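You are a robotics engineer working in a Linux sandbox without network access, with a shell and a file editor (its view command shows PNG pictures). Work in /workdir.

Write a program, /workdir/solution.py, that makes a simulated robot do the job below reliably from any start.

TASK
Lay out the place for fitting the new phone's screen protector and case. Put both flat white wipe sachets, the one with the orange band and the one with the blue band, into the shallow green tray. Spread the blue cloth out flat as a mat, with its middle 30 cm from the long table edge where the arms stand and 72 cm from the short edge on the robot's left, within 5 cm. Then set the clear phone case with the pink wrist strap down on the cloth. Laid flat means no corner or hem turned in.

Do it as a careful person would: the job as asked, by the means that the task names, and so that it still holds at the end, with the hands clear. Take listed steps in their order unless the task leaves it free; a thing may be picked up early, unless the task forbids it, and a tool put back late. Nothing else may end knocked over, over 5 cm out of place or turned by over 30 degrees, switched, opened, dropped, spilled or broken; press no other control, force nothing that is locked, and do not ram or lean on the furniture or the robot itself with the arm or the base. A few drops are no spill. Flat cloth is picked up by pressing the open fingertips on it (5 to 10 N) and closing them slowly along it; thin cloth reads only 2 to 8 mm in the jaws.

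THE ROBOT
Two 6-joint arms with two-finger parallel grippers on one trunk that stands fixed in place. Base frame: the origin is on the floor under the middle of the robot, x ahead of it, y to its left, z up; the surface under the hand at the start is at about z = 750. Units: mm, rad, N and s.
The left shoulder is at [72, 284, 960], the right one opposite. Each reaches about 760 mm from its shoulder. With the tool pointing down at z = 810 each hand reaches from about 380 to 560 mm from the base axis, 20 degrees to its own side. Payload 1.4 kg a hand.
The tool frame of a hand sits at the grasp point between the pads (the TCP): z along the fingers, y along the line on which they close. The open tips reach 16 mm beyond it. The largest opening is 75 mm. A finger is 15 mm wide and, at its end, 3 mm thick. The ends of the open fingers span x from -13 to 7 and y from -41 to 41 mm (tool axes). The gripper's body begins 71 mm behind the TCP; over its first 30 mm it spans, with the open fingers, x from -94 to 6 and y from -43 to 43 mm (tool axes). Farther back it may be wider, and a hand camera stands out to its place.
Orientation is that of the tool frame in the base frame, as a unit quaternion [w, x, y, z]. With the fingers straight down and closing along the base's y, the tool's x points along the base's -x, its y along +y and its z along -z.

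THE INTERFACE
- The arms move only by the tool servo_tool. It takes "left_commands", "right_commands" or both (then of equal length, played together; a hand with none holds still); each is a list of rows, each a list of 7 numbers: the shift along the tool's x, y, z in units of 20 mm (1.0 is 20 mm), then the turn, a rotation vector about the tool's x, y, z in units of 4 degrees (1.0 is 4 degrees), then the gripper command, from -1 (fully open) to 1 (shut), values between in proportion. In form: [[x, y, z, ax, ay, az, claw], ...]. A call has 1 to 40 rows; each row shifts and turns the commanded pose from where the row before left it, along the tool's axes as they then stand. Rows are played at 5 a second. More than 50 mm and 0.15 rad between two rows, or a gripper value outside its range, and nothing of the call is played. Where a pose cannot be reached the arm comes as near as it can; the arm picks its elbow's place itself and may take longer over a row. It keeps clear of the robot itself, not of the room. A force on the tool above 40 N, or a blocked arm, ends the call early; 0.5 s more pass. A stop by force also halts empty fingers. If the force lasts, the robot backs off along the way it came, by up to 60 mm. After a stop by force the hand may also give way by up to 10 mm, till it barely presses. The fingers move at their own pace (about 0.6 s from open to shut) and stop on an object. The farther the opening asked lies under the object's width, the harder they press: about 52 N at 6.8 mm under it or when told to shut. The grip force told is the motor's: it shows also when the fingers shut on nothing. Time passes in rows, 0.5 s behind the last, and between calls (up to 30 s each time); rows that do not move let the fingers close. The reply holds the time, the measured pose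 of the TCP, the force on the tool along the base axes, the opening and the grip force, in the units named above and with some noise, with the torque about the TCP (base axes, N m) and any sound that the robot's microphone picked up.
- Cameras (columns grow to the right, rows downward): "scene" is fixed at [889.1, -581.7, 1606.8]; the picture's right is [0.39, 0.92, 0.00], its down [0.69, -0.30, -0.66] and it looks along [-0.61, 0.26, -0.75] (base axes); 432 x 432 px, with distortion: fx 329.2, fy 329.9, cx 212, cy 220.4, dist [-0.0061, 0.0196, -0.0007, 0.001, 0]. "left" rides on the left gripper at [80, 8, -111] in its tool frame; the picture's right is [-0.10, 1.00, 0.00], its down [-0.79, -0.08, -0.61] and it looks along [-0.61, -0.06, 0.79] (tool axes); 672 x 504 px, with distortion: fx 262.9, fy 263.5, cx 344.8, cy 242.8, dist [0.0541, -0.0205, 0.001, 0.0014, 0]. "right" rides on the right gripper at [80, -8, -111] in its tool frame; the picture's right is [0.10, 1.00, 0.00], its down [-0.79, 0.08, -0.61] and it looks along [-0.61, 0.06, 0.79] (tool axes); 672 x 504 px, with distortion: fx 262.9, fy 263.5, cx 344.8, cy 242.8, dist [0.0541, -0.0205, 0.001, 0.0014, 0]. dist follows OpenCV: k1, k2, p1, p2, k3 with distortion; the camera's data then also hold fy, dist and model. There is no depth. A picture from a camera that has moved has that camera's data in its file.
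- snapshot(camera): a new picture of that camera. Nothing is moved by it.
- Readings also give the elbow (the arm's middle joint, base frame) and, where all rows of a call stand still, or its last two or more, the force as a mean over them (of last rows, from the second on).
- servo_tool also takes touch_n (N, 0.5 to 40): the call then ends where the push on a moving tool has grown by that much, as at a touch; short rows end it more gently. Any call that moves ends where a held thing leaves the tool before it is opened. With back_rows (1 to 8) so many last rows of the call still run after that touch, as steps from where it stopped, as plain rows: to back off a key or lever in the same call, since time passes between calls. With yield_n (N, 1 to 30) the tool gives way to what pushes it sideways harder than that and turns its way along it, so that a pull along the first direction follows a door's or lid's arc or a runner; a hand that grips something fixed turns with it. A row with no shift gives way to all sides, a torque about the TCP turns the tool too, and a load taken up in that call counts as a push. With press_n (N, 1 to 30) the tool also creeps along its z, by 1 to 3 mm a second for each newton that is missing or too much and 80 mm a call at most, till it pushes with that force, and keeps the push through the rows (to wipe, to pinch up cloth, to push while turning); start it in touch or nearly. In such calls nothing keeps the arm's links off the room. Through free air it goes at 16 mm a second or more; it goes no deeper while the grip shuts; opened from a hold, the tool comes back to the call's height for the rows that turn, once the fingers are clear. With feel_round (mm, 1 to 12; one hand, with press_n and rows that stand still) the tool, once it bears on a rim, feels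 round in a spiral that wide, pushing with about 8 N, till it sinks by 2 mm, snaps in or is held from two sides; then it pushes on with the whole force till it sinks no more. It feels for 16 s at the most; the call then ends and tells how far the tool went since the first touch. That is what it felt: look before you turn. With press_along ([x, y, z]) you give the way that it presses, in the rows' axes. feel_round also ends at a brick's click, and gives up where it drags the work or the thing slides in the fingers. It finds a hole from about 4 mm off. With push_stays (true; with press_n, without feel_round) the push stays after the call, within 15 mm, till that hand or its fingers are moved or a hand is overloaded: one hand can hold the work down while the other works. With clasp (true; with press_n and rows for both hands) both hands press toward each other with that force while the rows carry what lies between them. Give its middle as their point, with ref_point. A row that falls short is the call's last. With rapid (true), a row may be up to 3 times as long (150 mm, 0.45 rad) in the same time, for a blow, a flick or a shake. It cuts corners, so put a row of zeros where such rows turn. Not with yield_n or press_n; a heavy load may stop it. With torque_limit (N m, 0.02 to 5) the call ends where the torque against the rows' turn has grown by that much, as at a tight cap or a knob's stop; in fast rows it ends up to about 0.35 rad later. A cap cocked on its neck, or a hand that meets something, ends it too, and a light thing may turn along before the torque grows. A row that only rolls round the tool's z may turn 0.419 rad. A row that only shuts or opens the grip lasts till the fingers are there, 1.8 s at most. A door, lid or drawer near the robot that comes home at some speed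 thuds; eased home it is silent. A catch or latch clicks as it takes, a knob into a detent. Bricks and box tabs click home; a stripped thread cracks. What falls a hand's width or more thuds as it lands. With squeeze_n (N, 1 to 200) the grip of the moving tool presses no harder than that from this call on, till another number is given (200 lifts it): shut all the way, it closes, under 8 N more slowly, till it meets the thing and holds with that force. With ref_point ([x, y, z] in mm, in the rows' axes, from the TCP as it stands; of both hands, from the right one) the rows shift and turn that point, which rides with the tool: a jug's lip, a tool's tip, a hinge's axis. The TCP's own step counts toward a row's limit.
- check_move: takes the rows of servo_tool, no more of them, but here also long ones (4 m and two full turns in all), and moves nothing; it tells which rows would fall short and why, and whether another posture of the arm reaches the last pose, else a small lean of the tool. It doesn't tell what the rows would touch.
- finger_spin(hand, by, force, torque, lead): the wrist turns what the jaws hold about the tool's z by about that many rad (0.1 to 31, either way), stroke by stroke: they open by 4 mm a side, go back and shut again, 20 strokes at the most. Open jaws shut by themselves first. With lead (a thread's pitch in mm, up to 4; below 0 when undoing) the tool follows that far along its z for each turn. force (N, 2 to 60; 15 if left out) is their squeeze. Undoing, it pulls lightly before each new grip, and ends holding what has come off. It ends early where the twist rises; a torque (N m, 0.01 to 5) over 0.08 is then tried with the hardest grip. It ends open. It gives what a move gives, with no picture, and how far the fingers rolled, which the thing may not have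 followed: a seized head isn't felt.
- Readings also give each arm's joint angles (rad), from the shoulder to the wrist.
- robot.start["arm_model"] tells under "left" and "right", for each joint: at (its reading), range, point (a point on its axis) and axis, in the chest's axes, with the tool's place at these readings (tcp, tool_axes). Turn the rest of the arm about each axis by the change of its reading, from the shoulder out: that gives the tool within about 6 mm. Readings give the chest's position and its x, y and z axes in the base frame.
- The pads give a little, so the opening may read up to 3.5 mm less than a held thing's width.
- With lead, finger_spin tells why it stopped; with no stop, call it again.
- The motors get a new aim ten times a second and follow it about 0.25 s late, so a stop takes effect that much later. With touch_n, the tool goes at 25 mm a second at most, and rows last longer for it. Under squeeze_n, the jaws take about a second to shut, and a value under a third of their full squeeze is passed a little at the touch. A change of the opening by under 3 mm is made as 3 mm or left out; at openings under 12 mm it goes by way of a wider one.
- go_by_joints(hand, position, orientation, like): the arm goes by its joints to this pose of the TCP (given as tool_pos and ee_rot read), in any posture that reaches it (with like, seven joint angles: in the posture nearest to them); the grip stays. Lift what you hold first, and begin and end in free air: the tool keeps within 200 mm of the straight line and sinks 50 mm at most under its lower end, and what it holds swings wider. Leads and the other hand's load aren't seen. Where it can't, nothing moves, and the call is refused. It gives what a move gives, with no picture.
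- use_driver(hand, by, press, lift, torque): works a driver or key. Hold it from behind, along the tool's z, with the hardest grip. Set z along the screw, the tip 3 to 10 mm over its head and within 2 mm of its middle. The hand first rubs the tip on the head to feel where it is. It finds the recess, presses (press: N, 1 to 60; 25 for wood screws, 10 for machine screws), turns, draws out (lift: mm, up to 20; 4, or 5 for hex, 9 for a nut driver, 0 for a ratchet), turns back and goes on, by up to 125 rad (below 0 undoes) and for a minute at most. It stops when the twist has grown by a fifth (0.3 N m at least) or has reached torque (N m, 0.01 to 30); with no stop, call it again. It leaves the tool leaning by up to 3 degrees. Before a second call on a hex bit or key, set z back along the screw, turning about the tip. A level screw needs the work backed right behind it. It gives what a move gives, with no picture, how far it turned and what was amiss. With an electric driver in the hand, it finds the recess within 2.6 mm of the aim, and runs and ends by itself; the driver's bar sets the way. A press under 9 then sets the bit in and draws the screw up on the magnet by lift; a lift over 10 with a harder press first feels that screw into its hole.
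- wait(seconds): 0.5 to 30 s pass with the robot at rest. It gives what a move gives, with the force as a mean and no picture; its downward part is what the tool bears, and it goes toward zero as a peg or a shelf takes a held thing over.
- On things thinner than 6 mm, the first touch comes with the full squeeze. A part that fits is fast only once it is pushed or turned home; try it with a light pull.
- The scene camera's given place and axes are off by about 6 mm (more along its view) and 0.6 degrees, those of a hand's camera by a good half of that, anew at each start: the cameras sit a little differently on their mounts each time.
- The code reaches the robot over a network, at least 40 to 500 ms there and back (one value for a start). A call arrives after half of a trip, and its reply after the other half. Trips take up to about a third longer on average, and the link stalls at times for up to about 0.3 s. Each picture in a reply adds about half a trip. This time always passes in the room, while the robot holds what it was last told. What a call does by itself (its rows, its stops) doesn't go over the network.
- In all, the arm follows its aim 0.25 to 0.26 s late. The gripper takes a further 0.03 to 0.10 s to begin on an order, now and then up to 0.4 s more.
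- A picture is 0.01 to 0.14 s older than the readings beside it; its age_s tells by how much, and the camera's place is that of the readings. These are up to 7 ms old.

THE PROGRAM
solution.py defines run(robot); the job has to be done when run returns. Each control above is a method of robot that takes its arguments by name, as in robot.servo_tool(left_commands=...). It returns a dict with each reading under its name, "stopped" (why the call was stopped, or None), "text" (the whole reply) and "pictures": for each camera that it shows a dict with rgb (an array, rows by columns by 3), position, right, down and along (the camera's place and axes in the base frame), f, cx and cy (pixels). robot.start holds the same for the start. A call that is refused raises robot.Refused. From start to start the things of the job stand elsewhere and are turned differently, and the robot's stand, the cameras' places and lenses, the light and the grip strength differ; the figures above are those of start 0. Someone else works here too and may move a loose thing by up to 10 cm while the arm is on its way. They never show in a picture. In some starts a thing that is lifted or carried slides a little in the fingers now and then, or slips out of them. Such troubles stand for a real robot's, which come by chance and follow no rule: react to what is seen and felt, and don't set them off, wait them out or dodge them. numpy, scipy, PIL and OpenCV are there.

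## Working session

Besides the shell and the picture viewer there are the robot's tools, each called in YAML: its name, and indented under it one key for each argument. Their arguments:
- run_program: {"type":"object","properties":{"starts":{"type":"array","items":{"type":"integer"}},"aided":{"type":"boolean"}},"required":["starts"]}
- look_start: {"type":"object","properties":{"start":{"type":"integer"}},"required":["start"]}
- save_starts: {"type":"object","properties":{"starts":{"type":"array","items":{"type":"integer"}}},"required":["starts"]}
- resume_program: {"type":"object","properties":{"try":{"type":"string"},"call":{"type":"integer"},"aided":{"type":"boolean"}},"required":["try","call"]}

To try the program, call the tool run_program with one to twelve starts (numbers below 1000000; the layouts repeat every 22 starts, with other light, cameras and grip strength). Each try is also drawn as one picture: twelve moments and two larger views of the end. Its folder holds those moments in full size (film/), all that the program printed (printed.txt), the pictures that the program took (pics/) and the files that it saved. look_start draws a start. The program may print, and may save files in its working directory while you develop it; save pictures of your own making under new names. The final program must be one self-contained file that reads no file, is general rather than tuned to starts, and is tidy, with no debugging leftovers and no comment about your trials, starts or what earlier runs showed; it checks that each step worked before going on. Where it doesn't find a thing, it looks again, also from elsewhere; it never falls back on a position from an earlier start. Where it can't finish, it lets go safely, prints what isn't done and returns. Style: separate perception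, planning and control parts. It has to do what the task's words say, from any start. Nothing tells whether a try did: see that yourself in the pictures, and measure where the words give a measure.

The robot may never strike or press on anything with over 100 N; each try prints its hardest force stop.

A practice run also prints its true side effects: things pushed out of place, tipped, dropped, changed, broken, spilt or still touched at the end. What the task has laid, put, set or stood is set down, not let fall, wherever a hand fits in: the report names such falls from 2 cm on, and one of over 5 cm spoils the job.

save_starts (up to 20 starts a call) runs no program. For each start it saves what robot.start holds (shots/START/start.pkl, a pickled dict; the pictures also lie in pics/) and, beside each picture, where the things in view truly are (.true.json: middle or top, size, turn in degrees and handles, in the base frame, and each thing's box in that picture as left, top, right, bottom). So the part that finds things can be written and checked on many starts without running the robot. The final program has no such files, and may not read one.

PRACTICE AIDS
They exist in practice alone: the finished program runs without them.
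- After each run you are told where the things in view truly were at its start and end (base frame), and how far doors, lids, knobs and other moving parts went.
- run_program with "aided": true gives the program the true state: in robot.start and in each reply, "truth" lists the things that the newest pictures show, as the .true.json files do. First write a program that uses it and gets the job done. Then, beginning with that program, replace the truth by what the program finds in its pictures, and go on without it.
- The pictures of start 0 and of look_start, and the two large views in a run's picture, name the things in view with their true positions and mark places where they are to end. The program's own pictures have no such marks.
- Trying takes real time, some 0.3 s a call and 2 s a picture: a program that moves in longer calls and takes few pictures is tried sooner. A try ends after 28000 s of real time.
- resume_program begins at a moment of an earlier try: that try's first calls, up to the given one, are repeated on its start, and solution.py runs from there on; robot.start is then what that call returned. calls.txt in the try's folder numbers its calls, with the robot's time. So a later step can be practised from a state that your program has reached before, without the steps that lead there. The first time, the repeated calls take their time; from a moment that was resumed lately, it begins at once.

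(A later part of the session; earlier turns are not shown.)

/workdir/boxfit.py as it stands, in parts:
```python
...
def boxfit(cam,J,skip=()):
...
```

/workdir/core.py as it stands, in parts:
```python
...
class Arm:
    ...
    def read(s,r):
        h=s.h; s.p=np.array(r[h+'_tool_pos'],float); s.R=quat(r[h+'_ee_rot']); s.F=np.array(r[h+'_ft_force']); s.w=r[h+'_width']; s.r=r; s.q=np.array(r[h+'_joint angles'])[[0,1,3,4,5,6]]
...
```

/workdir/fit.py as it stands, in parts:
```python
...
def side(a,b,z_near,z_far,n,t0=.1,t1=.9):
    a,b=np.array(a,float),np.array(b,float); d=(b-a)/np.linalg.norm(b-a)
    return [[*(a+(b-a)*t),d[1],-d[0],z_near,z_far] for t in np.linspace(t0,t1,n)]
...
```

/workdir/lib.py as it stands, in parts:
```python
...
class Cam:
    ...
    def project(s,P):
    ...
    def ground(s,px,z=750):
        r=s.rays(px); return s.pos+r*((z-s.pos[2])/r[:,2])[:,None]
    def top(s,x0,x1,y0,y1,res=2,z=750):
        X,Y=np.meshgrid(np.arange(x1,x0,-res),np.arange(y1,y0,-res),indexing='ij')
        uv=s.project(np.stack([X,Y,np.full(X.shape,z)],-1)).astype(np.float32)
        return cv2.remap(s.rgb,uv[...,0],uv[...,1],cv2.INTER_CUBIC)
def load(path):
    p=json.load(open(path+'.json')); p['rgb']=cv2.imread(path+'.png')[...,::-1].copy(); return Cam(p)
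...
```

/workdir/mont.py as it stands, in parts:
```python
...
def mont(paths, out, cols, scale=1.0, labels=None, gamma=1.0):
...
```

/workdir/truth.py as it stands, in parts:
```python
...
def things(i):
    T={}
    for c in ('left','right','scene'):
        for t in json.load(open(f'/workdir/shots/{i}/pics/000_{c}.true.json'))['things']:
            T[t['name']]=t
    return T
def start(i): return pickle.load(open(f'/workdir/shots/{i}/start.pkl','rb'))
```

save_starts:
  starts: [82,83,84,85,86,87,88,89,90,91,92,93,94,95,96,97,98,99,100,101]

```text
shots/82: start.pkl, pics/000_scene.true.json, pics/000_right.true.json, pics/000_left.true.json
shots/83: start.pkl, pics/000_scene.true.json, pics/000_right.true.json, pics/000_left.true.json
shots/84: start.pkl, pics/000_scene.true.json, pics/000_right.true.json, pics/000_left.true.json
shots/85: start.pkl, pics/000_scene.true.json, pics/000_right.true.json, pics/000_left.true.json
shots/86: start.pkl, pics/000_scene.true.json, pics/000_right.true.json, pics/000_left.true.json
shots/87: start.pkl, pics/000_scene.true.json, pics/000_right.true.json, pics/000_left.true.json
shots/88: start.pkl, pics/000_scene.true.json, pics/000_right.true.json, pics/000_left.true.json
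shots/89: start.pkl, pics/000_scene.true.json, pics/000_right.true.json, pics/000_left.true.json
shots/90: start.pkl, pics/000_scene.true.json, pics/000_right.true.json, pics/000_left.true.json
shots/91: start.pkl, pics/000_scene.true.json, pics/000_right.true.json, pics/000_left.true.json
shots/92: start.pkl, pics/000_scene.true.json, pics/000_right.true.json, pics/000_left.true.json
shots/93: start.pkl, pics/000_scene.true.json, pics/000_right.true.json, pics/000_left.true.json
shots/94: start.pkl, pics/000_scene.true.json, pics/000_right.true.json, pics/000_left.true.json
shots/95: start.pkl, pics/000_scene.true.json, pics/000_right.true.json, pics/000_left.true.json
shots/96: start.pkl, pics/000_scene.true.json, pics/000_right.true.json, pics/000_left.true.json
shots/97: start.pkl, pics/000_scene.true.json, pics/000_right.true.json, pics/000_left.true.json
shots/98: start.pkl, pics/000_scene.true.json, pics/000_right.true.json, pics/000_left.true.json
shots/99: start.pkl, pics/000_scene.true.json, pics/000_right.true.json, pics/000_left.true.json
shots/100: start.pkl, pics/000_scene.true.json, pics/000_right.true.json, pics/000_left.true.json
shots/101: start.pkl, pics/000_scene.true.json, pics/000_right.true.json, pics/000_left.true.json
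```

```bash
cd /workdir; python3 - <<'E'
from lib import *; from truth import *; from mont import *
np.set_printoptions(precision=2,suppress=True,linewidth=170)
for i in (0,22,44,66,88):
    T=things(i); print(i,[ (T[n]['centre'],T[n].get('yaw')) for n in('dry wipe sachet','fitting tray','microfibre cloth','clear phone case')],start(i)['pictures']['scene']['position'])
C=np.array([np.r_[start(i)['pictures']['scene']['position'],start(i)['pictures']['scene']['f']] for i in range(102)]); print(C.min(0),C.max(0))
ims=[]
for i in range(22,46):
    cam=Cam(start(i)['pictures']['scene']); ims.append(cam.top(-150,900,-750,700,4.5)[...,::-1])
mont(ims,'m.png',6,labels=list(range(22,46)),gamma=.7)
E
```

```text
0 [([372.0, 95.0, 751.0], 150.0), ([465.0, -35.0, 756.0], 143.0), ([178.0, -252.0, 751.0], None), ([641.0, -98.0, 758.0], -178.0)] [ 889.1 -581.7 1606.8]
22 [([372.0, 95.0, 751.0], 150.0), ([465.0, -35.0, 756.0], 143.0), ([178.0, -252.0, 751.0], None), ([641.0, -98.0, 758.0], -178.0)] [1142.5 -220.8 1401.7]
44 [([372.0, 95.0, 751.0], 150.0), ([465.0, -35.0, 756.0], 143.0), ([178.0, -252.0, 751.0], None), ([641.0, -98.0, 758.0], -178.0)] [ 811.8 -888.4 1407.9]
66 [([372.0, 95.0, 751.0], 150.0), ([465.0, -35.0, 756.0], 143.0), ([178.0, -252.0, 751.0], None), ([641.0, -98.0, 758.0], -178.0)] [ 975.5 -342.4 1604.3]
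88 [([372.0, 95.0, 751.0], 150.0), ([465.0, -35.0, 756.0], 143.0), ([178.0, -252.0, 751.0], None), ([641.0, -98.0, 758.0], -178.0)] [1026.4    3.9 1530.6]
[ 410.3 -971.7 1395.3  285.3] [1737.1 1007.2 1974.1  577.4]
```

View /workdir/m.png

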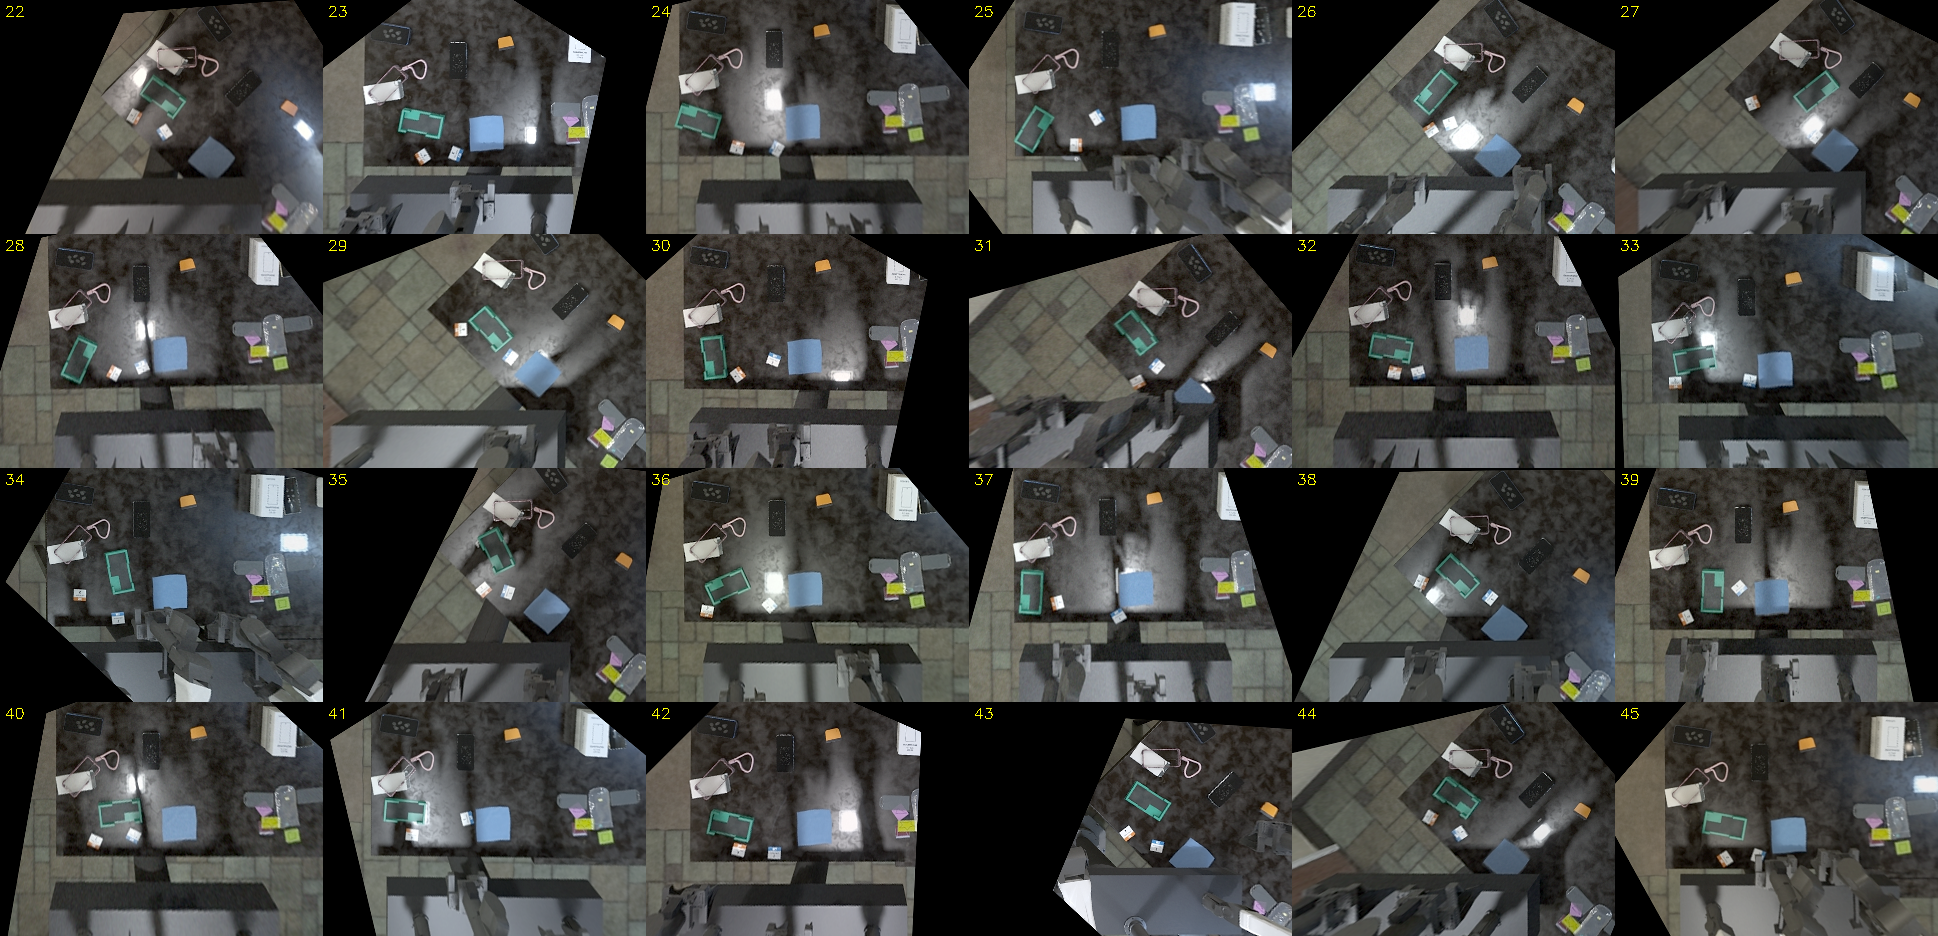

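```bash
cd /workdir; python3 - <<'E'
from lib import *; from truth import *; from boxfit import boxfit
np.set_printoptions(precision=2,suppress=True,linewidth=170)
def local(t,pts,z):
    c=np.array(t['centre']); a=np.radians(t.get('yaw',0)); Q=np.array([[np.cos(a),-np.sin(a)],[np.sin(a),np.cos(a)]])
    return np.c_[np.array(pts)@Q.T+c[:2],np.full(len(pts),z)]
D={}
for i in range(102):
    s=start(i); T=things(i)
    for h in('scene','left','right'):
        cam=Cam(s['pictures'][h]); J=json.load(open(f'shots/{i}/pics/000_{h}.true.json'))['things']
        c,x,res,n=boxfit(cam,J)
        if res>.7: continue
        vis={t['name'] for t in J if 'box' in t}
        def add(key,P):
            u=np.round(c.project(P)).astype(int); H,W=c.rgb.shape[:2]
            if (u<0).any() or (u>=[W,H]).any(): return
            if h!='scene' and u[:,1].max()>195: return
            v=np.median(c.rgb[u[:,1],u[:,0]].astype(float),0); l=np.log(v+10)
            D.setdefault(key+' '+('scene' if h=='scene' else 'hand'),[]).append([v[1],l[0]-l[1],l[2]-l[1]])
        for n in('wet','dry'):
            if n+' wipe sachet' in vis:
                t=T[n+' wipe sachet']
                add(n+' +y',local(t,[(-21,18),(21,18),(-18,18),(18,18)],752.6)); add(n+' -y',local(t,[(-18,-15),(18,-15),(-18,-10),(18,-10)],752.6))
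        if 'microfibre cloth' in vis: add('cloth',local(T['microfibre cloth'],[(0,0),(30,0),(0,30),(0,-30),(50,0)],751))
        if 'fitting tray' in vis: add('tray',local(T['fitting tray'],[(x,y) for x in(-30,0,30) for y in(-88,88)],761))
        if 'wrist strap' in vis and 'strap collar' in T: add('collar',local(T['strap collar'],[(0,0),(1,0),(0,1)],759))
        p=T['clear middle patch']; add('table',local({'centre':p['top']},[(x,y) for x in(-60,0,60) for y in(-60,0,60)],750))
for k in sorted(D):
    a=np.array(D[k]); print('%-14s n%3d'%(k,len(a)),*[np.percentile(a[:,j],[2,10,50,90,98]) for j in range(3)])
E
```

```text
cloth hand     n100 [ 55.94  61.8   91.5  134.   140.12] [-0.42 -0.39 -0.34 -0.28 -0.26] [0.18 0.23 0.29 0.33 0.35]
cloth scene    n102 [ 61.    68.2  104.5  140.   152.94] [-0.39 -0.36 -0.31 -0.23 -0.19] [0.15 0.22 0.27 0.31 0.33]
collar scene   n 56 [ 95.8 110.  133.5 156.5 167.8] [0.12 0.13 0.15 0.2  0.23] [-0.03 -0.02  0.03  0.06  0.08]
dry +y hand    n103 [ 63.04  71.4  111.   135.   155.66] [0.4  0.44 0.48 0.54 0.57] [-0.73 -0.67 -0.61 -0.53 -0.44]
dry +y scene   n102 [ 67.54  76.05 101.   149.1  193.94] [0.13 0.26 0.39 0.49 0.52] [-0.67 -0.59 -0.39 -0.17 -0.1 ]
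dry -y hand    n 84 [147.49 160.45 205.   247.05 255.  ] [-0.09 -0.07 -0.04  0.    0.02] [-0.05 -0.02  0.01  0.03  0.06]
dry -y scene   n102 [150.53 157.65 209.   250.2  255.  ] [-0.08 -0.06 -0.03  0.01  0.03] [-0.05 -0.02  0.01  0.04  0.06]
table hand     n  4 [12.3  13.5  18.   21.1  21.82] [0.03 0.05 0.1  0.12 0.13] [-0.13 -0.1  -0.02  0.03  0.04]
table scene    n102 [ 12.    18.    33.5   72.8  116.36] [-0.19 -0.11  0.    0.06  0.09] [-0.11 -0.07  0.    0.12  0.2 ]
tray hand      n 20 [128.14 130.45 140.75 153.15 157.29] [-0.81 -0.77 -0.65 -0.58 -0.56] [-0.2  -0.19 -0.13 -0.09 -0.08]
tray scene     n102 [ 97.   104.2  133.25 164.85 174.97] [-0.78 -0.7  -0.56 -0.39 -0.34] [-0.18 -0.16 -0.11 -0.07 -0.04]
wet +y hand    n138 [ 72.74  86.5  120.75 138.65 150.  ] [-0.8  -0.77 -0.7  -0.58 -0.5 ] [0.31 0.34 0.39 0.43 0.45]
wet +y scene   n102 [ 72.    85.05 128.25 191.95 224.87] [-0.68 -0.6  -0.4  -0.15 -0.07] [0.05 0.15 0.3  0.37 0.42]
wet -y hand    n148 [140.94 160.2  225.5  254.   255.  ] [-0.11 -0.08 -0.04 -0.    0.01] [-0.04 -0.01  0.01  0.05  0.07]
wet -y scene   n102 [150.06 161.35 226.   252.95 255.  ] [-0.09 -0.07 -0.03 -0.    0.04] [-0.05 -0.01  0.01  0.04  0.07]
```

```bash
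cd /workdir; mkdir -p src; cat > src/a_head.py <<'E'
"""Lay out the place for fitting a phone's screen protector and case.

Both wipe sachets go into the tray, the cloth is slid flat to its place on the
table, and the clear case is set down on the cloth.

The file has four parts: perception, planning, control and the job itself.
Units are mm and rad in the robot's base frame. A flat thing's pose is (x, y, yaw).
"""
import copy
import itertools
from collections import namedtuple

import cv2
import numpy as np
from scipy.ndimage import map_coordinates
from scipy.optimize import least_squares
from scipy.spatial.transform import Rotation

TABLE_Z = 750.0
MAT_FROM_LONG_EDGE = 300.0
MAT_FROM_LEFT_EDGE = 720.0

# Half sizes along a thing's own x and y. A sachet's band and the case's strap lie at +y.
SACHET_HALF = np.array([27.5, 25.0])
TRAY_HALF = np.array([48.5, 92.5])
CLOTH_HALF = np.array([74.0, 74.0])
CASE_HALF = np.array([39.5, 83.5])

# The plate that carries the arms overhangs the table: its low and high corner.
PLATE = np.array([[-80.0, -425.0, 795.0], [168.0, 425.0, 862.0]])
TIP = np.array([-3.0, 0.0, 16.0])       # midway between the fingertips, in the tool frame
DEG = np.pi / 180


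def turn(vector):
    """Rotation matrix of a rotation vector."""
    return cv2.Rodrigues(np.asarray(vector, float))[0]


def turn_vector(matrix):
    return Rotation.from_matrix(matrix).as_rotvec()


def heading(angle):
    return np.array([np.cos(angle), np.sin(angle)])


def bearing(vector):
    return np.arctan2(vector[1], vector[0])


def wrap(angle, period=2 * np.pi):
    return (angle + period / 2) % period - period / 2


def distance(a, b):
    return np.linalg.norm(np.asarray(a)[..., :2] - np.asarray(b)[..., :2], axis=-1)


def to_world(pose, points):
    c, s = heading(pose[2])
    return np.asarray(points, float) @ np.array([[c, s], [-s, c]]) + pose[:2]


def to_local(pose, points):
    c, s = heading(pose[2])
    return (np.asarray(points, float) - pose[:2]) @ np.array([[c, -s], [s, c]])


def gap(pose, half, points):
    """Distance of points from a rectangle, negative inside it."""
    beyond = np.abs(to_local(pose, points)) - half
    return np.linalg.norm(np.maximum(beyond, 0), axis=-1) + np.minimum(beyond.max(-1), 0)


E
cat > src/b_see.py <<'E'
# ---------------------------------------------------------------- perception

class Camera:
    """One picture and the camera that took it; tcp is given for a camera on a hand."""

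    def __init__(self, picture, tcp=None):
        self.rgb = np.asarray(picture["rgb"], np.float32)
        self.position = np.array(picture["position"], float)
        axes = np.array([picture["right"], picture["down"], picture["along"]], float).T
        self.axes = Rotation.from_matrix(axes).as_matrix()
        self.focal = np.array([picture["f"], picture.get("fy", picture["f"])])
        self.centre = np.array([picture["cx"], picture["cy"]])
        self.dist = np.array(picture.get("dist", np.zeros(5)), float)
        self.tcp = tcp

    def corrected(self, error):
        """The camera of a hand whose reading is off by (tilt about x, tilt about y, height)."""
        camera, tilt = copy.copy(self), turn([error[0], error[1], 0])
        camera.axes = tilt @ self.axes
        camera.position = self.tcp + tilt @ (self.position - self.tcp) + [0, 0, error[2]]
        return camera

    def project(self, points):
        q = (points - self.position) @ self.axes
        depth = np.maximum(q[..., 2], 1.0)
        x, y = q[..., 0] / depth, q[..., 1] / depth
        r2 = x * x + y * y
        k1, k2, p1, p2, k3 = self.dist
        radial = 1 + r2 * (k1 + r2 * (k2 + r2 * k3))
        pixels = np.stack([x * radial + 2 * p1 * x * y + p2 * (r2 + 2 * x * x),
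                           y * radial + p1 * (r2 + 2 * y * y) + 2 * p2 * x * y], -1)
        return np.where((r2 < 3.2)[..., None], pixels * self.focal + self.centre, -1e4)

    def sees(self, points):
        """Which points lie in the picture and not behind the robot's plate."""
        pixels = self.project(points)
        inside = ((pixels > 2) & (pixels < np.array(self.rgb.shape[1::-1]) - 3)).all(-1)
        rays = self.position - points + 1e-6
        a, b = (PLATE[0] - points) / rays, (PLATE[1] - points) / rays
        enter, leave = np.minimum(a, b).max(-1), np.maximum(a, b).min(-1)
        return inside & ~((enter < leave) & (enter < 1))


class TopView:
    """A picture redrawn as a map of the table: rows run along x, columns along y."""

    def __init__(self, camera, centre, half, cell, height=0.0, yaw=0.0):
        self.cell, self.frame = cell, np.array([centre[0], centre[1], yaw])
        self.half = np.broadcast_to(half, 2)
        steps = [np.arange(-h, h, cell) for h in self.half]
        self.xy = to_world(self.frame, np.stack(np.meshgrid(*steps, indexing="ij"), -1))
        points = np.dstack([self.xy, np.full(self.xy.shape[:2], TABLE_Z + height)])
        pixels = camera.project(points).astype(np.float32)
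        self.seen = camera.sees(points)
        smooth = cv2.GaussianBlur(camera.rgb, (0, 0), 0.6)
        self.rgb = cv2.remap(smooth, pixels[..., 0], pixels[..., 1], cv2.INTER_LINEAR)
        self.rgb[~self.seen] = 40

    def mean_over(self, values, region, reach, yaw):
        """For each cell, the mean of values over a region that is centred there and turned by yaw."""
        n = int(reach / self.cell) + 1
        steps = (np.arange(-2 * n - 1, 2 * n + 1) + 0.5) * self.cell / 2
        local = to_local(np.array([0, 0, yaw]), np.stack(np.meshgrid(steps, steps, indexing="ij"), -1))
        kernel = region(local[..., 0], local[..., 1]).astype(np.float32)
        kernel = cv2.resize(kernel, (2 * n + 1, 2 * n + 1), interpolation=cv2.INTER_AREA)
        return cv2.filter2D(values, -1, kernel / kernel.sum(), borderType=cv2.BORDER_CONSTANT)

    def best_poses(self, score_at, yaws, count=3, apart=50.0):
        """The highest peaks of a score over places and yaws, as (score, pose)."""
        best = np.full(self.seen.shape, -np.inf)
        best_yaw = np.zeros(self.seen.shape)
        for yaw in yaws:
            score = score_at(yaw)
            best_yaw[score > best] = yaw
            best = np.maximum(best, score)
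        found = []
        for _ in range(count):
            cell = np.unravel_index(best.argmax(), best.shape)
            found.append((best[cell], np.array([*self.xy[cell], best_yaw[cell]])))
            best[distance(self.xy, self.xy[cell]) < apart] = -np.inf
        return found


def logs(rgb):
    return np.moveaxis(np.log(np.maximum(rgb, 0) + 20), -1, 0)


def brightness(rgb):
    return np.log(rgb.max(-1) + 20)


def blueness(rgb):
    r, g, b = logs(rgb)
    return np.minimum(b - r, 3 * (b - g))


def orangeness(rgb):
    r, g, b = logs(rgb)
    return np.minimum(r - b, 3 * (r - g))


def greenness(rgb):
    r, g, b = logs(rgb)
    return np.minimum(g - r, 2 * (g - b) + 0.4 * (g - r) + 0.1)


def pinkness(rgb):
    r, g, b = logs(rgb)
    return np.minimum(r + b - 2 * g, 2 * (r - g) + 0.05)


def band(half, inner, outer):
    """Region between two rectangles, given by how far they lie outside one of the half sizes."""
    def region(x, y):
        beyond = np.maximum(np.abs(x) - half[0], np.abs(y) - half[1])
        return (beyond > inner) & (beyond < outer)
    return region


def scan_sachet(view, colour):
    """A white field that stands out from the table, with a coloured band along one side."""
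    light, tint = brightness(view.rgb), np.clip(colour(view.rgb), -0.1, 0.8)
    around = band(SACHET_HALF, 5, 13)

    def field(x, y):
        return (np.abs(x) < 25) & (y > -23) & (y < 7)

    def stripe(x, y):
        return (np.abs(x) < 25) & (y > 12) & (y < 24)

    def beside(x, y):
        return around(x, y) & (y > 10)

    def score(yaw):
        def mean(values, region):
            return view.mean_over(values, region, 58, yaw)
        white = mean(light, field)
        tinted = mean(tint, stripe) - np.maximum(mean(tint, field), np.maximum(mean(tint, beside), 0))
        stands_out = np.clip(white - mean(light, around), 0, 1) * np.clip(white - 4.3, 0, 0.6) / 0.6
        return np.sqrt(np.clip(tinted, 0, None) * stands_out)
    return view.best_poses(score, np.arange(0, 360, 15) * DEG)


def scan_tray(view):
    """A green frame."""
    green = np.clip((greenness(view.rgb) - 0.08) / 0.3, 0, 1)

    def score(yaw):
        return (view.mean_over(green, band(TRAY_HALF, -9, 0), 125, yaw)
                - view.mean_over(green, band(TRAY_HALF, 5, 14), 125, yaw))
    return view.best_poses(score, np.arange(0, 180, 5) * DEG)


def scan_cloth(view):
    """A blue square that is bluer than what lies around it; hidden parts count for little."""
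    blue = np.clip(blueness(view.rgb), 0.1, 0.45) * view.seen
    seen = view.seen.astype(np.float32)

    def score(yaw):
        def level(region, hidden):
            share = view.mean_over(seen, region, 130, yaw)
            return (view.mean_over(blue, region, 130, yaw) + 0.25 * hidden * (1 - share)) / (0.25 + 0.75 * share)
        inside = np.minimum(level(band(CLOTH_HALF, -99, 0), 0.25), level(band(CLOTH_HALF, -14, -2), 0.25))
        return (inside - level(band(CLOTH_HALF, 3, 15), 0.2)) / 0.35
    return view.best_poses(score, np.arange(0, 90, 5) * DEG)


def scan_case(view):
    """A thin pink outline, with the pink strap at one end."""
    pink = np.clip(pinkness(view.rgb), 0, 0.15) / 0.15
    strap = pink * np.clip(brightness(view.rgb) - 4.2, 0, 0.5) * 2

    def collar(x, y):
        return (np.hypot(x, y - CASE_HALF[1]) < 55) & (y > CASE_HALF[1] + 8)

    def score(yaw):
        def mean(values, region):
            return view.mean_over(values, region, 142, yaw)
        rim = mean(pink, band(CASE_HALF, -3.5, 3.5))
        flanks = np.maximum(mean(pink, band(CASE_HALF, -16, -8)), mean(pink, band(CASE_HALF, 8, 16)))
        return (rim - flanks) * (0.7 + np.minimum(3 * mean(strap, collar), 0.3))
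    return view.best_poses(score, np.arange(0, 360, 5) * DEG)


E
cat > build.sh <<'E'
cat src/[a-z]_*.py > sol.py
E
sh build.sh; cat > ev1.py <<'E'
import sys,time
from sol import *; from truth import *
N=int(sys.argv[2]) if len(sys.argv)>2 else 102
K={'wet':('wet wipe sachet',lambda v:scan_sachet(v,blueness),3,2.6,360,0),'dry':('dry wipe sachet',lambda v:scan_sachet(v,orangeness),3,2.6,360,0),'tray':('fitting tray',scan_tray,4,8,180,0),'cloth':('microfibre cloth',scan_cloth,5,1,90,0),'case':('clear phone case',scan_case,3,11,360,0)}
for k in sys.argv[1].split(','):
    name,fn,cell,h,per,off=K[k]; good=[];false=[];errs=[]; t0=time.time()
    for i in range(N):
        s=start(i); t=things(i)[name]; cam=Camera(s['pictures']['scene'])
        c=fn(TopView(cam,(420,-30),(450,680),cell,h))
        d=[distance(p,t['centre']) for _,p in c]
        if d[0]>30: print(k,i,'MISS',[(round(float(sc),2),round(float(x))) for (sc,_),x in zip(c,d)])
        else: good.append(c[0][0]); errs.append((d[0],abs(wrap(c[0][1][2]/DEG-t.get('yaw',0),per)) if 'yaw' in t else 0))
        false.append(max([sc for (sc,_),x in zip(c,d) if x>60],default=0))
    print(k,'true',np.percentile(good,[0,3,10,50]).round(2),'false',np.percentile(false,[50,90,97,100]).round(2),'err',np.percentile(errs,[50,90,100],axis=0).T.round(),'t %.1f'%((time.time()-t0)/N))
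E
python3 ev1.py wet,dry,tray > o1.txt & python3 ev1.py cloth,case > o2.txt; wait; cat o1.txt o2.txt
```

```text
wet 21 MISS [(0.69, 30), (0.3, 498), (0.28, 551)]
wet 27 MISS [(0.2, 506), (0.19, 558), (0.18, 5)]
wet 36 MISS [(0.22, 220), (0.21, 753), (0.21, 116)]
wet 62 MISS [(0.34, 897), (0.23, 780), (0.22, 596)]
wet 70 MISS [(0.25, 735), (0.23, 86), (0.23, 312)]
wet 77 MISS [(0.58, 32), (0.26, 886), (0.24, 326)]
wet 82 MISS [(0.27, 308), (0.26, 4), (0.23, 300)]
wet 84 MISS [(0.48, 848), (0.47, 35), (0.34, 129)]
wet 94 MISS [(0.38, 869), (0.37, 27), (0.27, 846)]
wet 97 MISS [(0.4, 34), (0.08, 188), (0.08, 543)]
wet true [0.2  0.31 0.41 0.61] false [0.27 0.38 0.46 0.48] err [[13. 21. 29.]
 [ 4.  7. 66.]] t 0.7
dry 2 MISS [(0.52, 643), (0.49, 18), (0.18, 697)]
dry 29 MISS [(0.63, 35), (0.55, 762), (0.43, 671)]
dry 35 MISS [(0.5, 641), (0.48, 16), (0.36, 625)]
dry 44 MISS [(0.57, 30), (0.41, 690), (0.19, 564)]
dry 65 MISS [(0.51, 660), (0.49, 25), (0.21, 564)]
dry 72 MISS [(0.39, 588), (0.37, 639), (0.18, 146)]
dry 76 MISS [(0.59, 34), (0.45, 656), (0.37, 741)]
dry 77 MISS [(0.57, 34), (0.44, 688), (0.33, 843)]
dry 83 MISS [(0.7, 32), (0.41, 678), (0.38, 806)]
dry 84 MISS [(0.43, 682), (0.38, 22), (0.34, 810)]
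dry 86 MISS [(0.49, 30), (0.41, 721), (0.4, 660)]
dry 94 MISS [(0.41, 584), (0.41, 27), (0.38, 675)]
dry 97 MISS [(0.65, 38), (0.34, 606), (0.21, 392)]
dry true [0.42 0.47 0.52 0.63] false [0.43 0.49 0.57 0.6 ] err [[14. 24. 29.]
 [ 5. 15. 50.]] t 0.7
tray 31 MISS [(0.73, 30), (0.36, 50), (0.34, 85)]
tray 81 MISS [(0.74, 31), (0.43, 46), (0.43, 71)]
tray true [0.47 0.57 0.64 0.76] false [0.33 0.44 0.48 0.5 ] err [[13. 23. 29.]
 [ 2.  3.  8.]] t 0.3
cloth 21 MISS [(0.45, 32), (0.31, 732), (0.31, 747)]
cloth 22 MISS [(0.34, 197), (0.31, 203), (0.31, 237)]
cloth 77 MISS [(0.53, 36), (0.37, 438), (0.32, 508)]
cloth 84 MISS [(0.59, 34), (0.34, 541), (0.32, 426)]
cloth 94 MISS [(0.77, 33), (0.35, 519), (0.32, 458)]
cloth 97 MISS [(0.34, 33), (0.31, 715), (0.31, 682)]
cloth true [0.43 0.55 0.6  0.76] false [0.34 0.37 0.37 0.37] err [[13. 23. 30.]
 [ 0.  0.  0.]] t 0.3
case true [0.23 0.34 0.39 0.46] false [0.17 0.21 0.23 0.26] err [[12. 20. 28.]
 [ 3.  3.  3.]] t 1.8
```

```bash
cd /workdir; python3 - <<'E'
s=open('src/b_see.py').read()
s=s.replace("""    around = band(SACHET_HALF, 5, 13)
""","""    gaudy = np.ptp(logs(view.rgb), axis=0)
    around = band(SACHET_HALF, 5, 13)
""")
s=s.replace("""np.maximum(mean(tint, field), np.maximum(mean(tint, beside), 0))
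""","""np.maximum(mean(tint, beside), 0) - np.maximum(1.5 * mean(gaudy, field) - 0.12, 0)
""")
s=s.replace("""        def level(region, hidden):
            share = view.mean_over(seen, region, 130, yaw)
            return (view.mean_over(blue, region, 130, yaw) + 0.25 * hidden * (1 - share)) / (0.25 + 0.75 * share)
        inside = np.minimum(level(band(CLOTH_HALF, -99, 0), 0.25), level(band(CLOTH_HALF, -14, -2), 0.25))
        return (inside - level(band(CLOTH_HALF, 3, 15), 0.2)) / 0.35
""","""        def level(region):
            share = view.mean_over(seen, region, 130, yaw)
            return (view.mean_over(blue, region, 130, yaw) + 0.005) / (share + 0.05), share
        (whole, share), (hem, _) = level(band(CLOTH_HALF, -99, 0)), level(band(CLOTH_HALF, -14, -2))
        outside = level(band(CLOTH_HALF, 3, 15))[0]
        return ((whole + hem) / 2 - outside) / 0.35 * np.clip(share, 0, 1) ** 0.25
""")
open('src/b_see.py','w').write(s)
E
sh build.sh; sed -i 's/if d\[0\]>30/if d[0]>42/' ev1.py; python3 ev1.py wet,cloth > o1.txt & python3 ev1.py dry > o2.txt; wait; cat o1.txt o2.txt
```

```text
wet 27 MISS [(0.26, 563), (0.21, 5), (0.11, 83)]
wet 36 MISS [(0.21, 753), (0.16, 102), (0.14, 692)]
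wet 62 MISS [(0.27, 850), (0.25, 46), (0.24, 888)]
wet 70 MISS [(0.32, 315), (0.24, 346), (0.22, 73)]
wet true [0.2  0.29 0.4  0.6 ] false [0.26 0.34 0.43 0.46] err [[14. 25. 35.]
 [ 4.  8. 98.]] t 0.7
cloth true [0.32 0.47 0.57 0.72] false [0.   0.35 0.37 0.38] err [[13. 25. 36.]
 [ 0.  0.  0.]] t 0.3
dry true [0.17 0.41 0.48 0.6 ] false [0.19 0.3  0.33 0.39] err [[16. 26. 35.]
 [ 4. 14. 50.]] t 0.7
```

```bash
cd /workdir; cat >> src/b_see.py <<'E'
def edge_votes(view):
    """Per cell, how much it looks like the table's long edge and like its left edge.

    The view's rows run away from the robot. The floor is yellower than the table and mostly lighter.
    """
    _, g, b = logs(view.rgb)
    votes = []
    for axis, way in ((0, -1), (1, 1)):
        def step(values):
            values = cv2.blur(values, (3, 3))
            return np.roll(values, -2 * way, axis) - np.roll(values, 2 * way, axis)
        vote = np.clip(step(g - b) / 0.1, -1, 1) + np.clip(step(g) / 0.5, -0.3, 1)
        seen = cv2.erode(view.seen.astype(np.uint8), np.ones((9, 9)), borderValue=0)
        votes.append(np.clip(vote, -0.5, 1.2) * seen)
    return votes


def scan_table(cameras, on_table):
    """The table's near left corner as a pose whose x points across the table.

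    Returns it with the lengths of the long and the left edge that were seen.
    """
    def best_corner(yaw, cell):
        frame = np.array([*on_table.mean(0), yaw])
        views = [TopView(camera, frame, (650, 900), cell, yaw=yaw) for camera in cameras]
        front, left = (sum(votes) for votes in zip(*map(edge_votes, views)))
        front = np.cumsum(front, axis=1) * cell
        left = np.cumsum(left[::-1], axis=0)[::-1] * cell
        corner = to_local(frame, views[0].xy)
        things, robot = to_local(frame, on_table), to_local(frame, [0, 0])
        possible = ((corner[..., 0] < things[:, 0].min()) & (corner[..., 0] > robot[0])
                    & (corner[..., 1] > things[:, 1].max()))
        score = np.where(possible, front + left, -np.inf)
        at = np.unravel_index(score.argmax(), score.shape)
        return score[at], np.array([*views[0].xy[at], yaw]), (front[at], left[at])

    def best_of(yaws, cell):
        return max((best_corner(yaw, cell) for yaw in yaws), key=lambda found: found[0])
    rough = best_of(np.arange(-80, 81, 2) * DEG, 8.0)[1][2]
    return best_of(rough + np.arange(-2, 2.1, 0.25) * DEG, 3.0)[1:]


def mat_place(corner):
    return to_world(corner, [MAT_FROM_LONG_EDGE, -MAT_FROM_LEFT_EDGE])


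E
sh build.sh; cat > ev2.py <<'E'
import sys,time
from sol import *; from truth import *; from boxfit import boxfit; import lib, json
np.set_printoptions(precision=0,suppress=True)
E=[]
for i in range(int(sys.argv[1]),102,2):
    s=start(i); T=things(i); cam=Camera(s['pictures']['scene']); t0=time.time()
    lc=lib.Cam(s['pictures']['scene']); tc,x,res,n=boxfit(lc,json.load(open(f'shots/{i}/pics/000_scene.true.json'))['things'])
    app=lambda P: lc.ground(tc.project(np.array([P],float)))[0,:2]
    on=np.array([app(T[n]['centre']) for n in('fitting tray','microfibre cloth','clear phone case')])
    c,L=scan_table([cam],on); p=T['clear middle patch']; e=to_local(np.r_[app(p['top']),c[2]],mat_place(c)); E.append(np.linalg.norm(e))
    if E[-1]>16 or min(L)<200: print(i,'err',e,'yaw err %.1f'%(c[2]/DEG-p['yaw']-90),np.array(L),'cam',to_local(c,cam.position[:2]),'%.1f'%(time.time()-t0))
print(np.percentile(E,[50,80,90,100]))
E
python3 ev2.py 0 > o1.txt & python3 ev2.py 1 > o2.txt; wait; cat o1.txt o2.txt
```

```text
4 err [-30. -13.] yaw err -3.8 [264. 266.] cam [596. 133.] 1.6
8 err [ 11. -16.] yaw err 0.5 [940. 648.] cam [ 713. -816.] 1.6
20 err [  9. 249.] yaw err 0.0 [826. 683.] cam [  642. -1258.] 1.7
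28 err [ 12. -17.] yaw err 1.0 [1062.  685.] cam [ 986. -362.] 1.6
52 err [ 11. -18.] yaw err -0.5 [1017.  445.] cam [1021. -532.] 1.5
66 err [ -1. -23.] yaw err -1.0 [275. 488.] cam [765. -36.] 1.6
68 err [  8. 309.] yaw err 0.2 [917. 732.] cam [  586. -1275.] 1.5
76 err [ 15. -13.] yaw err 0.2 [1066.  520.] cam [1007. -470.] 1.6
78 err [  5. 265.] yaw err -0.2 [1000.  625.] cam [  695. -1218.] 1.7
90 err [  6. -17.] yaw err -0.5 [1082.  475.] cam [ 988. -551.] 1.7
92 err [-89.   4.] yaw err -0.2 [262. 648.] cam [473. 165.] 1.7
[ 10.  18.  23. 309.]
1 err [52.  1.] yaw err -2.0 [332. 316.] cam [700. 348.] 1.8
3 err [ 13. -12.] yaw err 0.5 [904. 410.] cam [ 896. -755.] 1.6
7 err [-195.    0.] yaw err 0.5 [252. 761.] cam [539. 273.] 1.6
9 err [-169.   33.] yaw err -5.8 [323. 338.] cam [448. 491.] 1.6
27 err [-15.  -9.] yaw err -0.8 [601. 678.] cam [ 928. -301.] 1.6
43 err [  4. -16.] yaw err -0.5 [604. 285.] cam [-118.  257.] 1.6
49 err [-17.   4.] yaw err -1.2 [588. 720.] cam [ 861. -474.] 1.5
53 err [10. 14.] yaw err 0.8 [383. 354.] cam [147. 605.] 1.6
61 err [ 2. 23.] yaw err 1.0 [637. 417.] cam [811. 443.] 1.6
65 err [-39.   4.] yaw err 0.8 [365. 751.] cam [1245. -418.] 1.6
75 err [-107.   18.] yaw err -12.2 [186. 208.] cam [541. 324.] 1.6
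81 err [  7. -15.] yaw err -0.5 [908. 599.] cam [ 869. -617.] 1.6
87 err [-76. -11.] yaw err -8.0 [271. 241.] cam [484. 326.] 1.6
89 err [ 14. -14.] yaw err 1.0 [867. 617.] cam [ 857. -241.] 1.6
101 err [214. -63.] yaw err 19.5 [214. 340.] cam [1028.  -39.] 1.6
[ 11.  17.  52. 223.]
```

```bash
cd /workdir; cat > v2.py <<'E'
import sys
from sol import *; from truth import *; from mont import mont
ims=[];lab=[]
for h in sys.argv[2].split(','):
  for i in map(int,sys.argv[1].split(',')):
    s=start(i); T=things(i); p=T['clear middle patch']; yaw=(p['yaw']+90)*DEG
    fr=np.array([*p['top'][:2],yaw]); v=TopView(Camera(s['pictures'][h]),to_world(fr,[-50,450]),(480,580),3.6,yaw=yaw)
    ims.append(v.rgb[::-1,::-1,::-1].astype(np.uint8)); lab.append(f'{i}{h[0]}')
mont(ims,'m.png',6,labels=lab,gamma=.65)
E
python3 v2.py 20,1,7,9,75,101 scene,left,right
```

```text
(no output)
```

View /workdir/m.png

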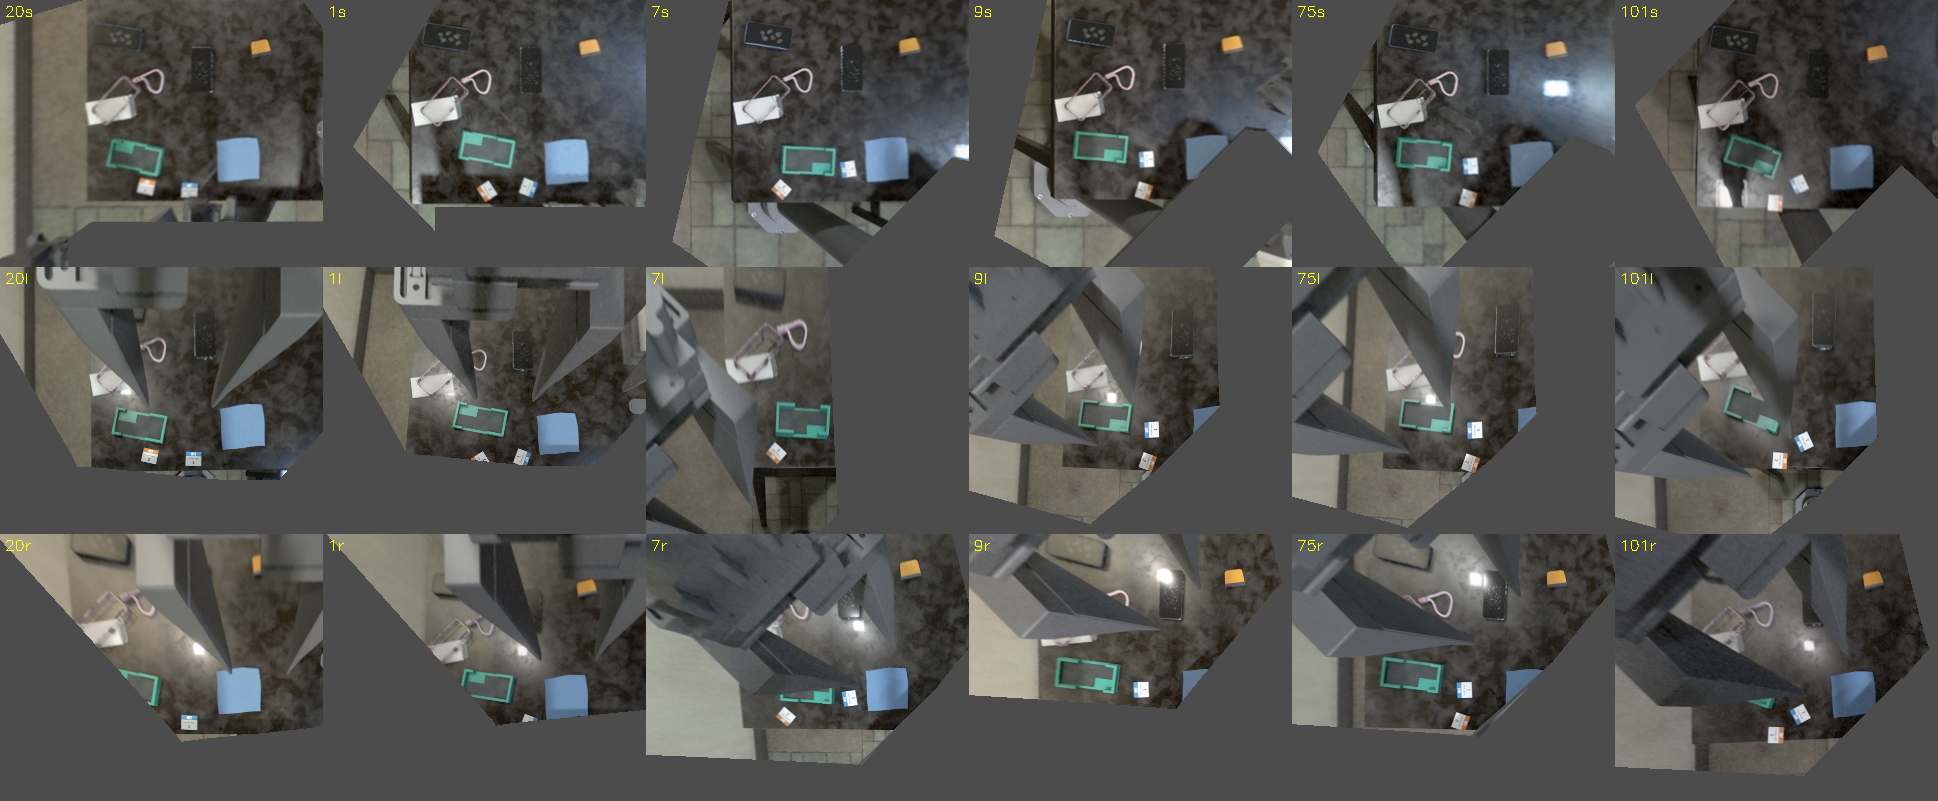

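```bash
cd /workdir; cat > st.py <<'E'
from sol import *; from truth import *; from boxfit import boxfit; import lib, json
np.set_printoptions(precision=2,suppress=True,linewidth=170)
D={}
for i in range(0,102):
  s=start(i); T=things(i); p=T['clear middle patch']; yaw=(p['yaw']+90)*DEG
  corner=np.r_[to_world(np.array([*p['top'][:2],yaw]),[-300,720]),yaw]
  for h in('scene','left'):
    cam=Camera(s['pictures'][h]); tc,x,res,n=boxfit(lib.Cam(s['pictures'][h]),json.load(open(f'shots/{i}/pics/000_{h}.true.json'))['things'])
    cam.position,cam.axes=tc.pos,tc.R
    v=TopView(cam,to_world(corner,[200,-300]),(350,500),5,yaw=yaw); L=to_local(corner,v.xy); r,g,b=logs(cv2.blur(v.rgb,(3,3)))
    seen=v.seen.copy()
    if h!='scene': seen&=cam.project(np.dstack([v.xy,np.full(g.shape,750)]))[...,1]<195
    u,w=L[...,0],L[...,1]
    for k,m in dict(lin=(w<-8)&(w>-30)&(u>0),lout=(w>20)&(w<50)&(u>0),fin=(u>8)&(u<25)&(w<0),fout=(u<-8)&(u>-30)&(w<0)).items():
        m=m&seen
        if m.sum()>30: D.setdefault(h+' '+k,[]).append([np.median(g[m]),np.median((g-b)[m]),np.median((r-g)[m])])
for k in sorted(D):
    a=np.array(D[k]); print('%-11s n%3d'%(k,len(a)),*[np.percentile(a[:,j],[0,5,50,95,100]) for j in range(3)])
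E
python3 st.py
```

```text
left fin    n 85 [3.55 3.58 3.75 3.94 4.14] [-0.1  -0.07  0.05  0.09  0.13] [-0.08 -0.05  0.02  0.06  0.09]
left fout   n 67 [3.15 3.21 4.23 4.5  4.54] [-0.07 -0.01  0.09  0.16  0.21] [-0.12 -0.06  0.    0.07  0.12]
left lin    n 64 [3.87 3.96 4.12 4.36 4.42] [0.02 0.05 0.09 0.15 0.16] [-0.28 -0.06  0.03  0.08  0.09]
left lout   n 59 [4.29 4.4  4.53 4.65 4.74] [0.07 0.11 0.15 0.2  0.22] [-0.05  0.01  0.04  0.08  0.1 ]
scene fin   n102 [3.31 3.37 3.59 4.47 4.58] [-0.04 -0.01  0.05  0.09  0.11] [-0.08 -0.03  0.03  0.07  0.11]
scene fout  n102 [3.72 4.27 4.52 4.67 4.72] [0.03 0.06 0.1  0.15 0.16] [-0.13 -0.06 -0.02  0.03  0.07]
scene lin   n102 [3.6  3.81 4.05 4.59 4.86] [-0.03 -0.    0.06  0.12  0.14] [-0.11 -0.03  0.02  0.07  0.12]
scene lout  n102 [3.78 4.15 4.48 4.64 4.72] [0.07 0.09 0.13 0.18 0.22] [-0.08 -0.02  0.04  0.09  0.13]
```

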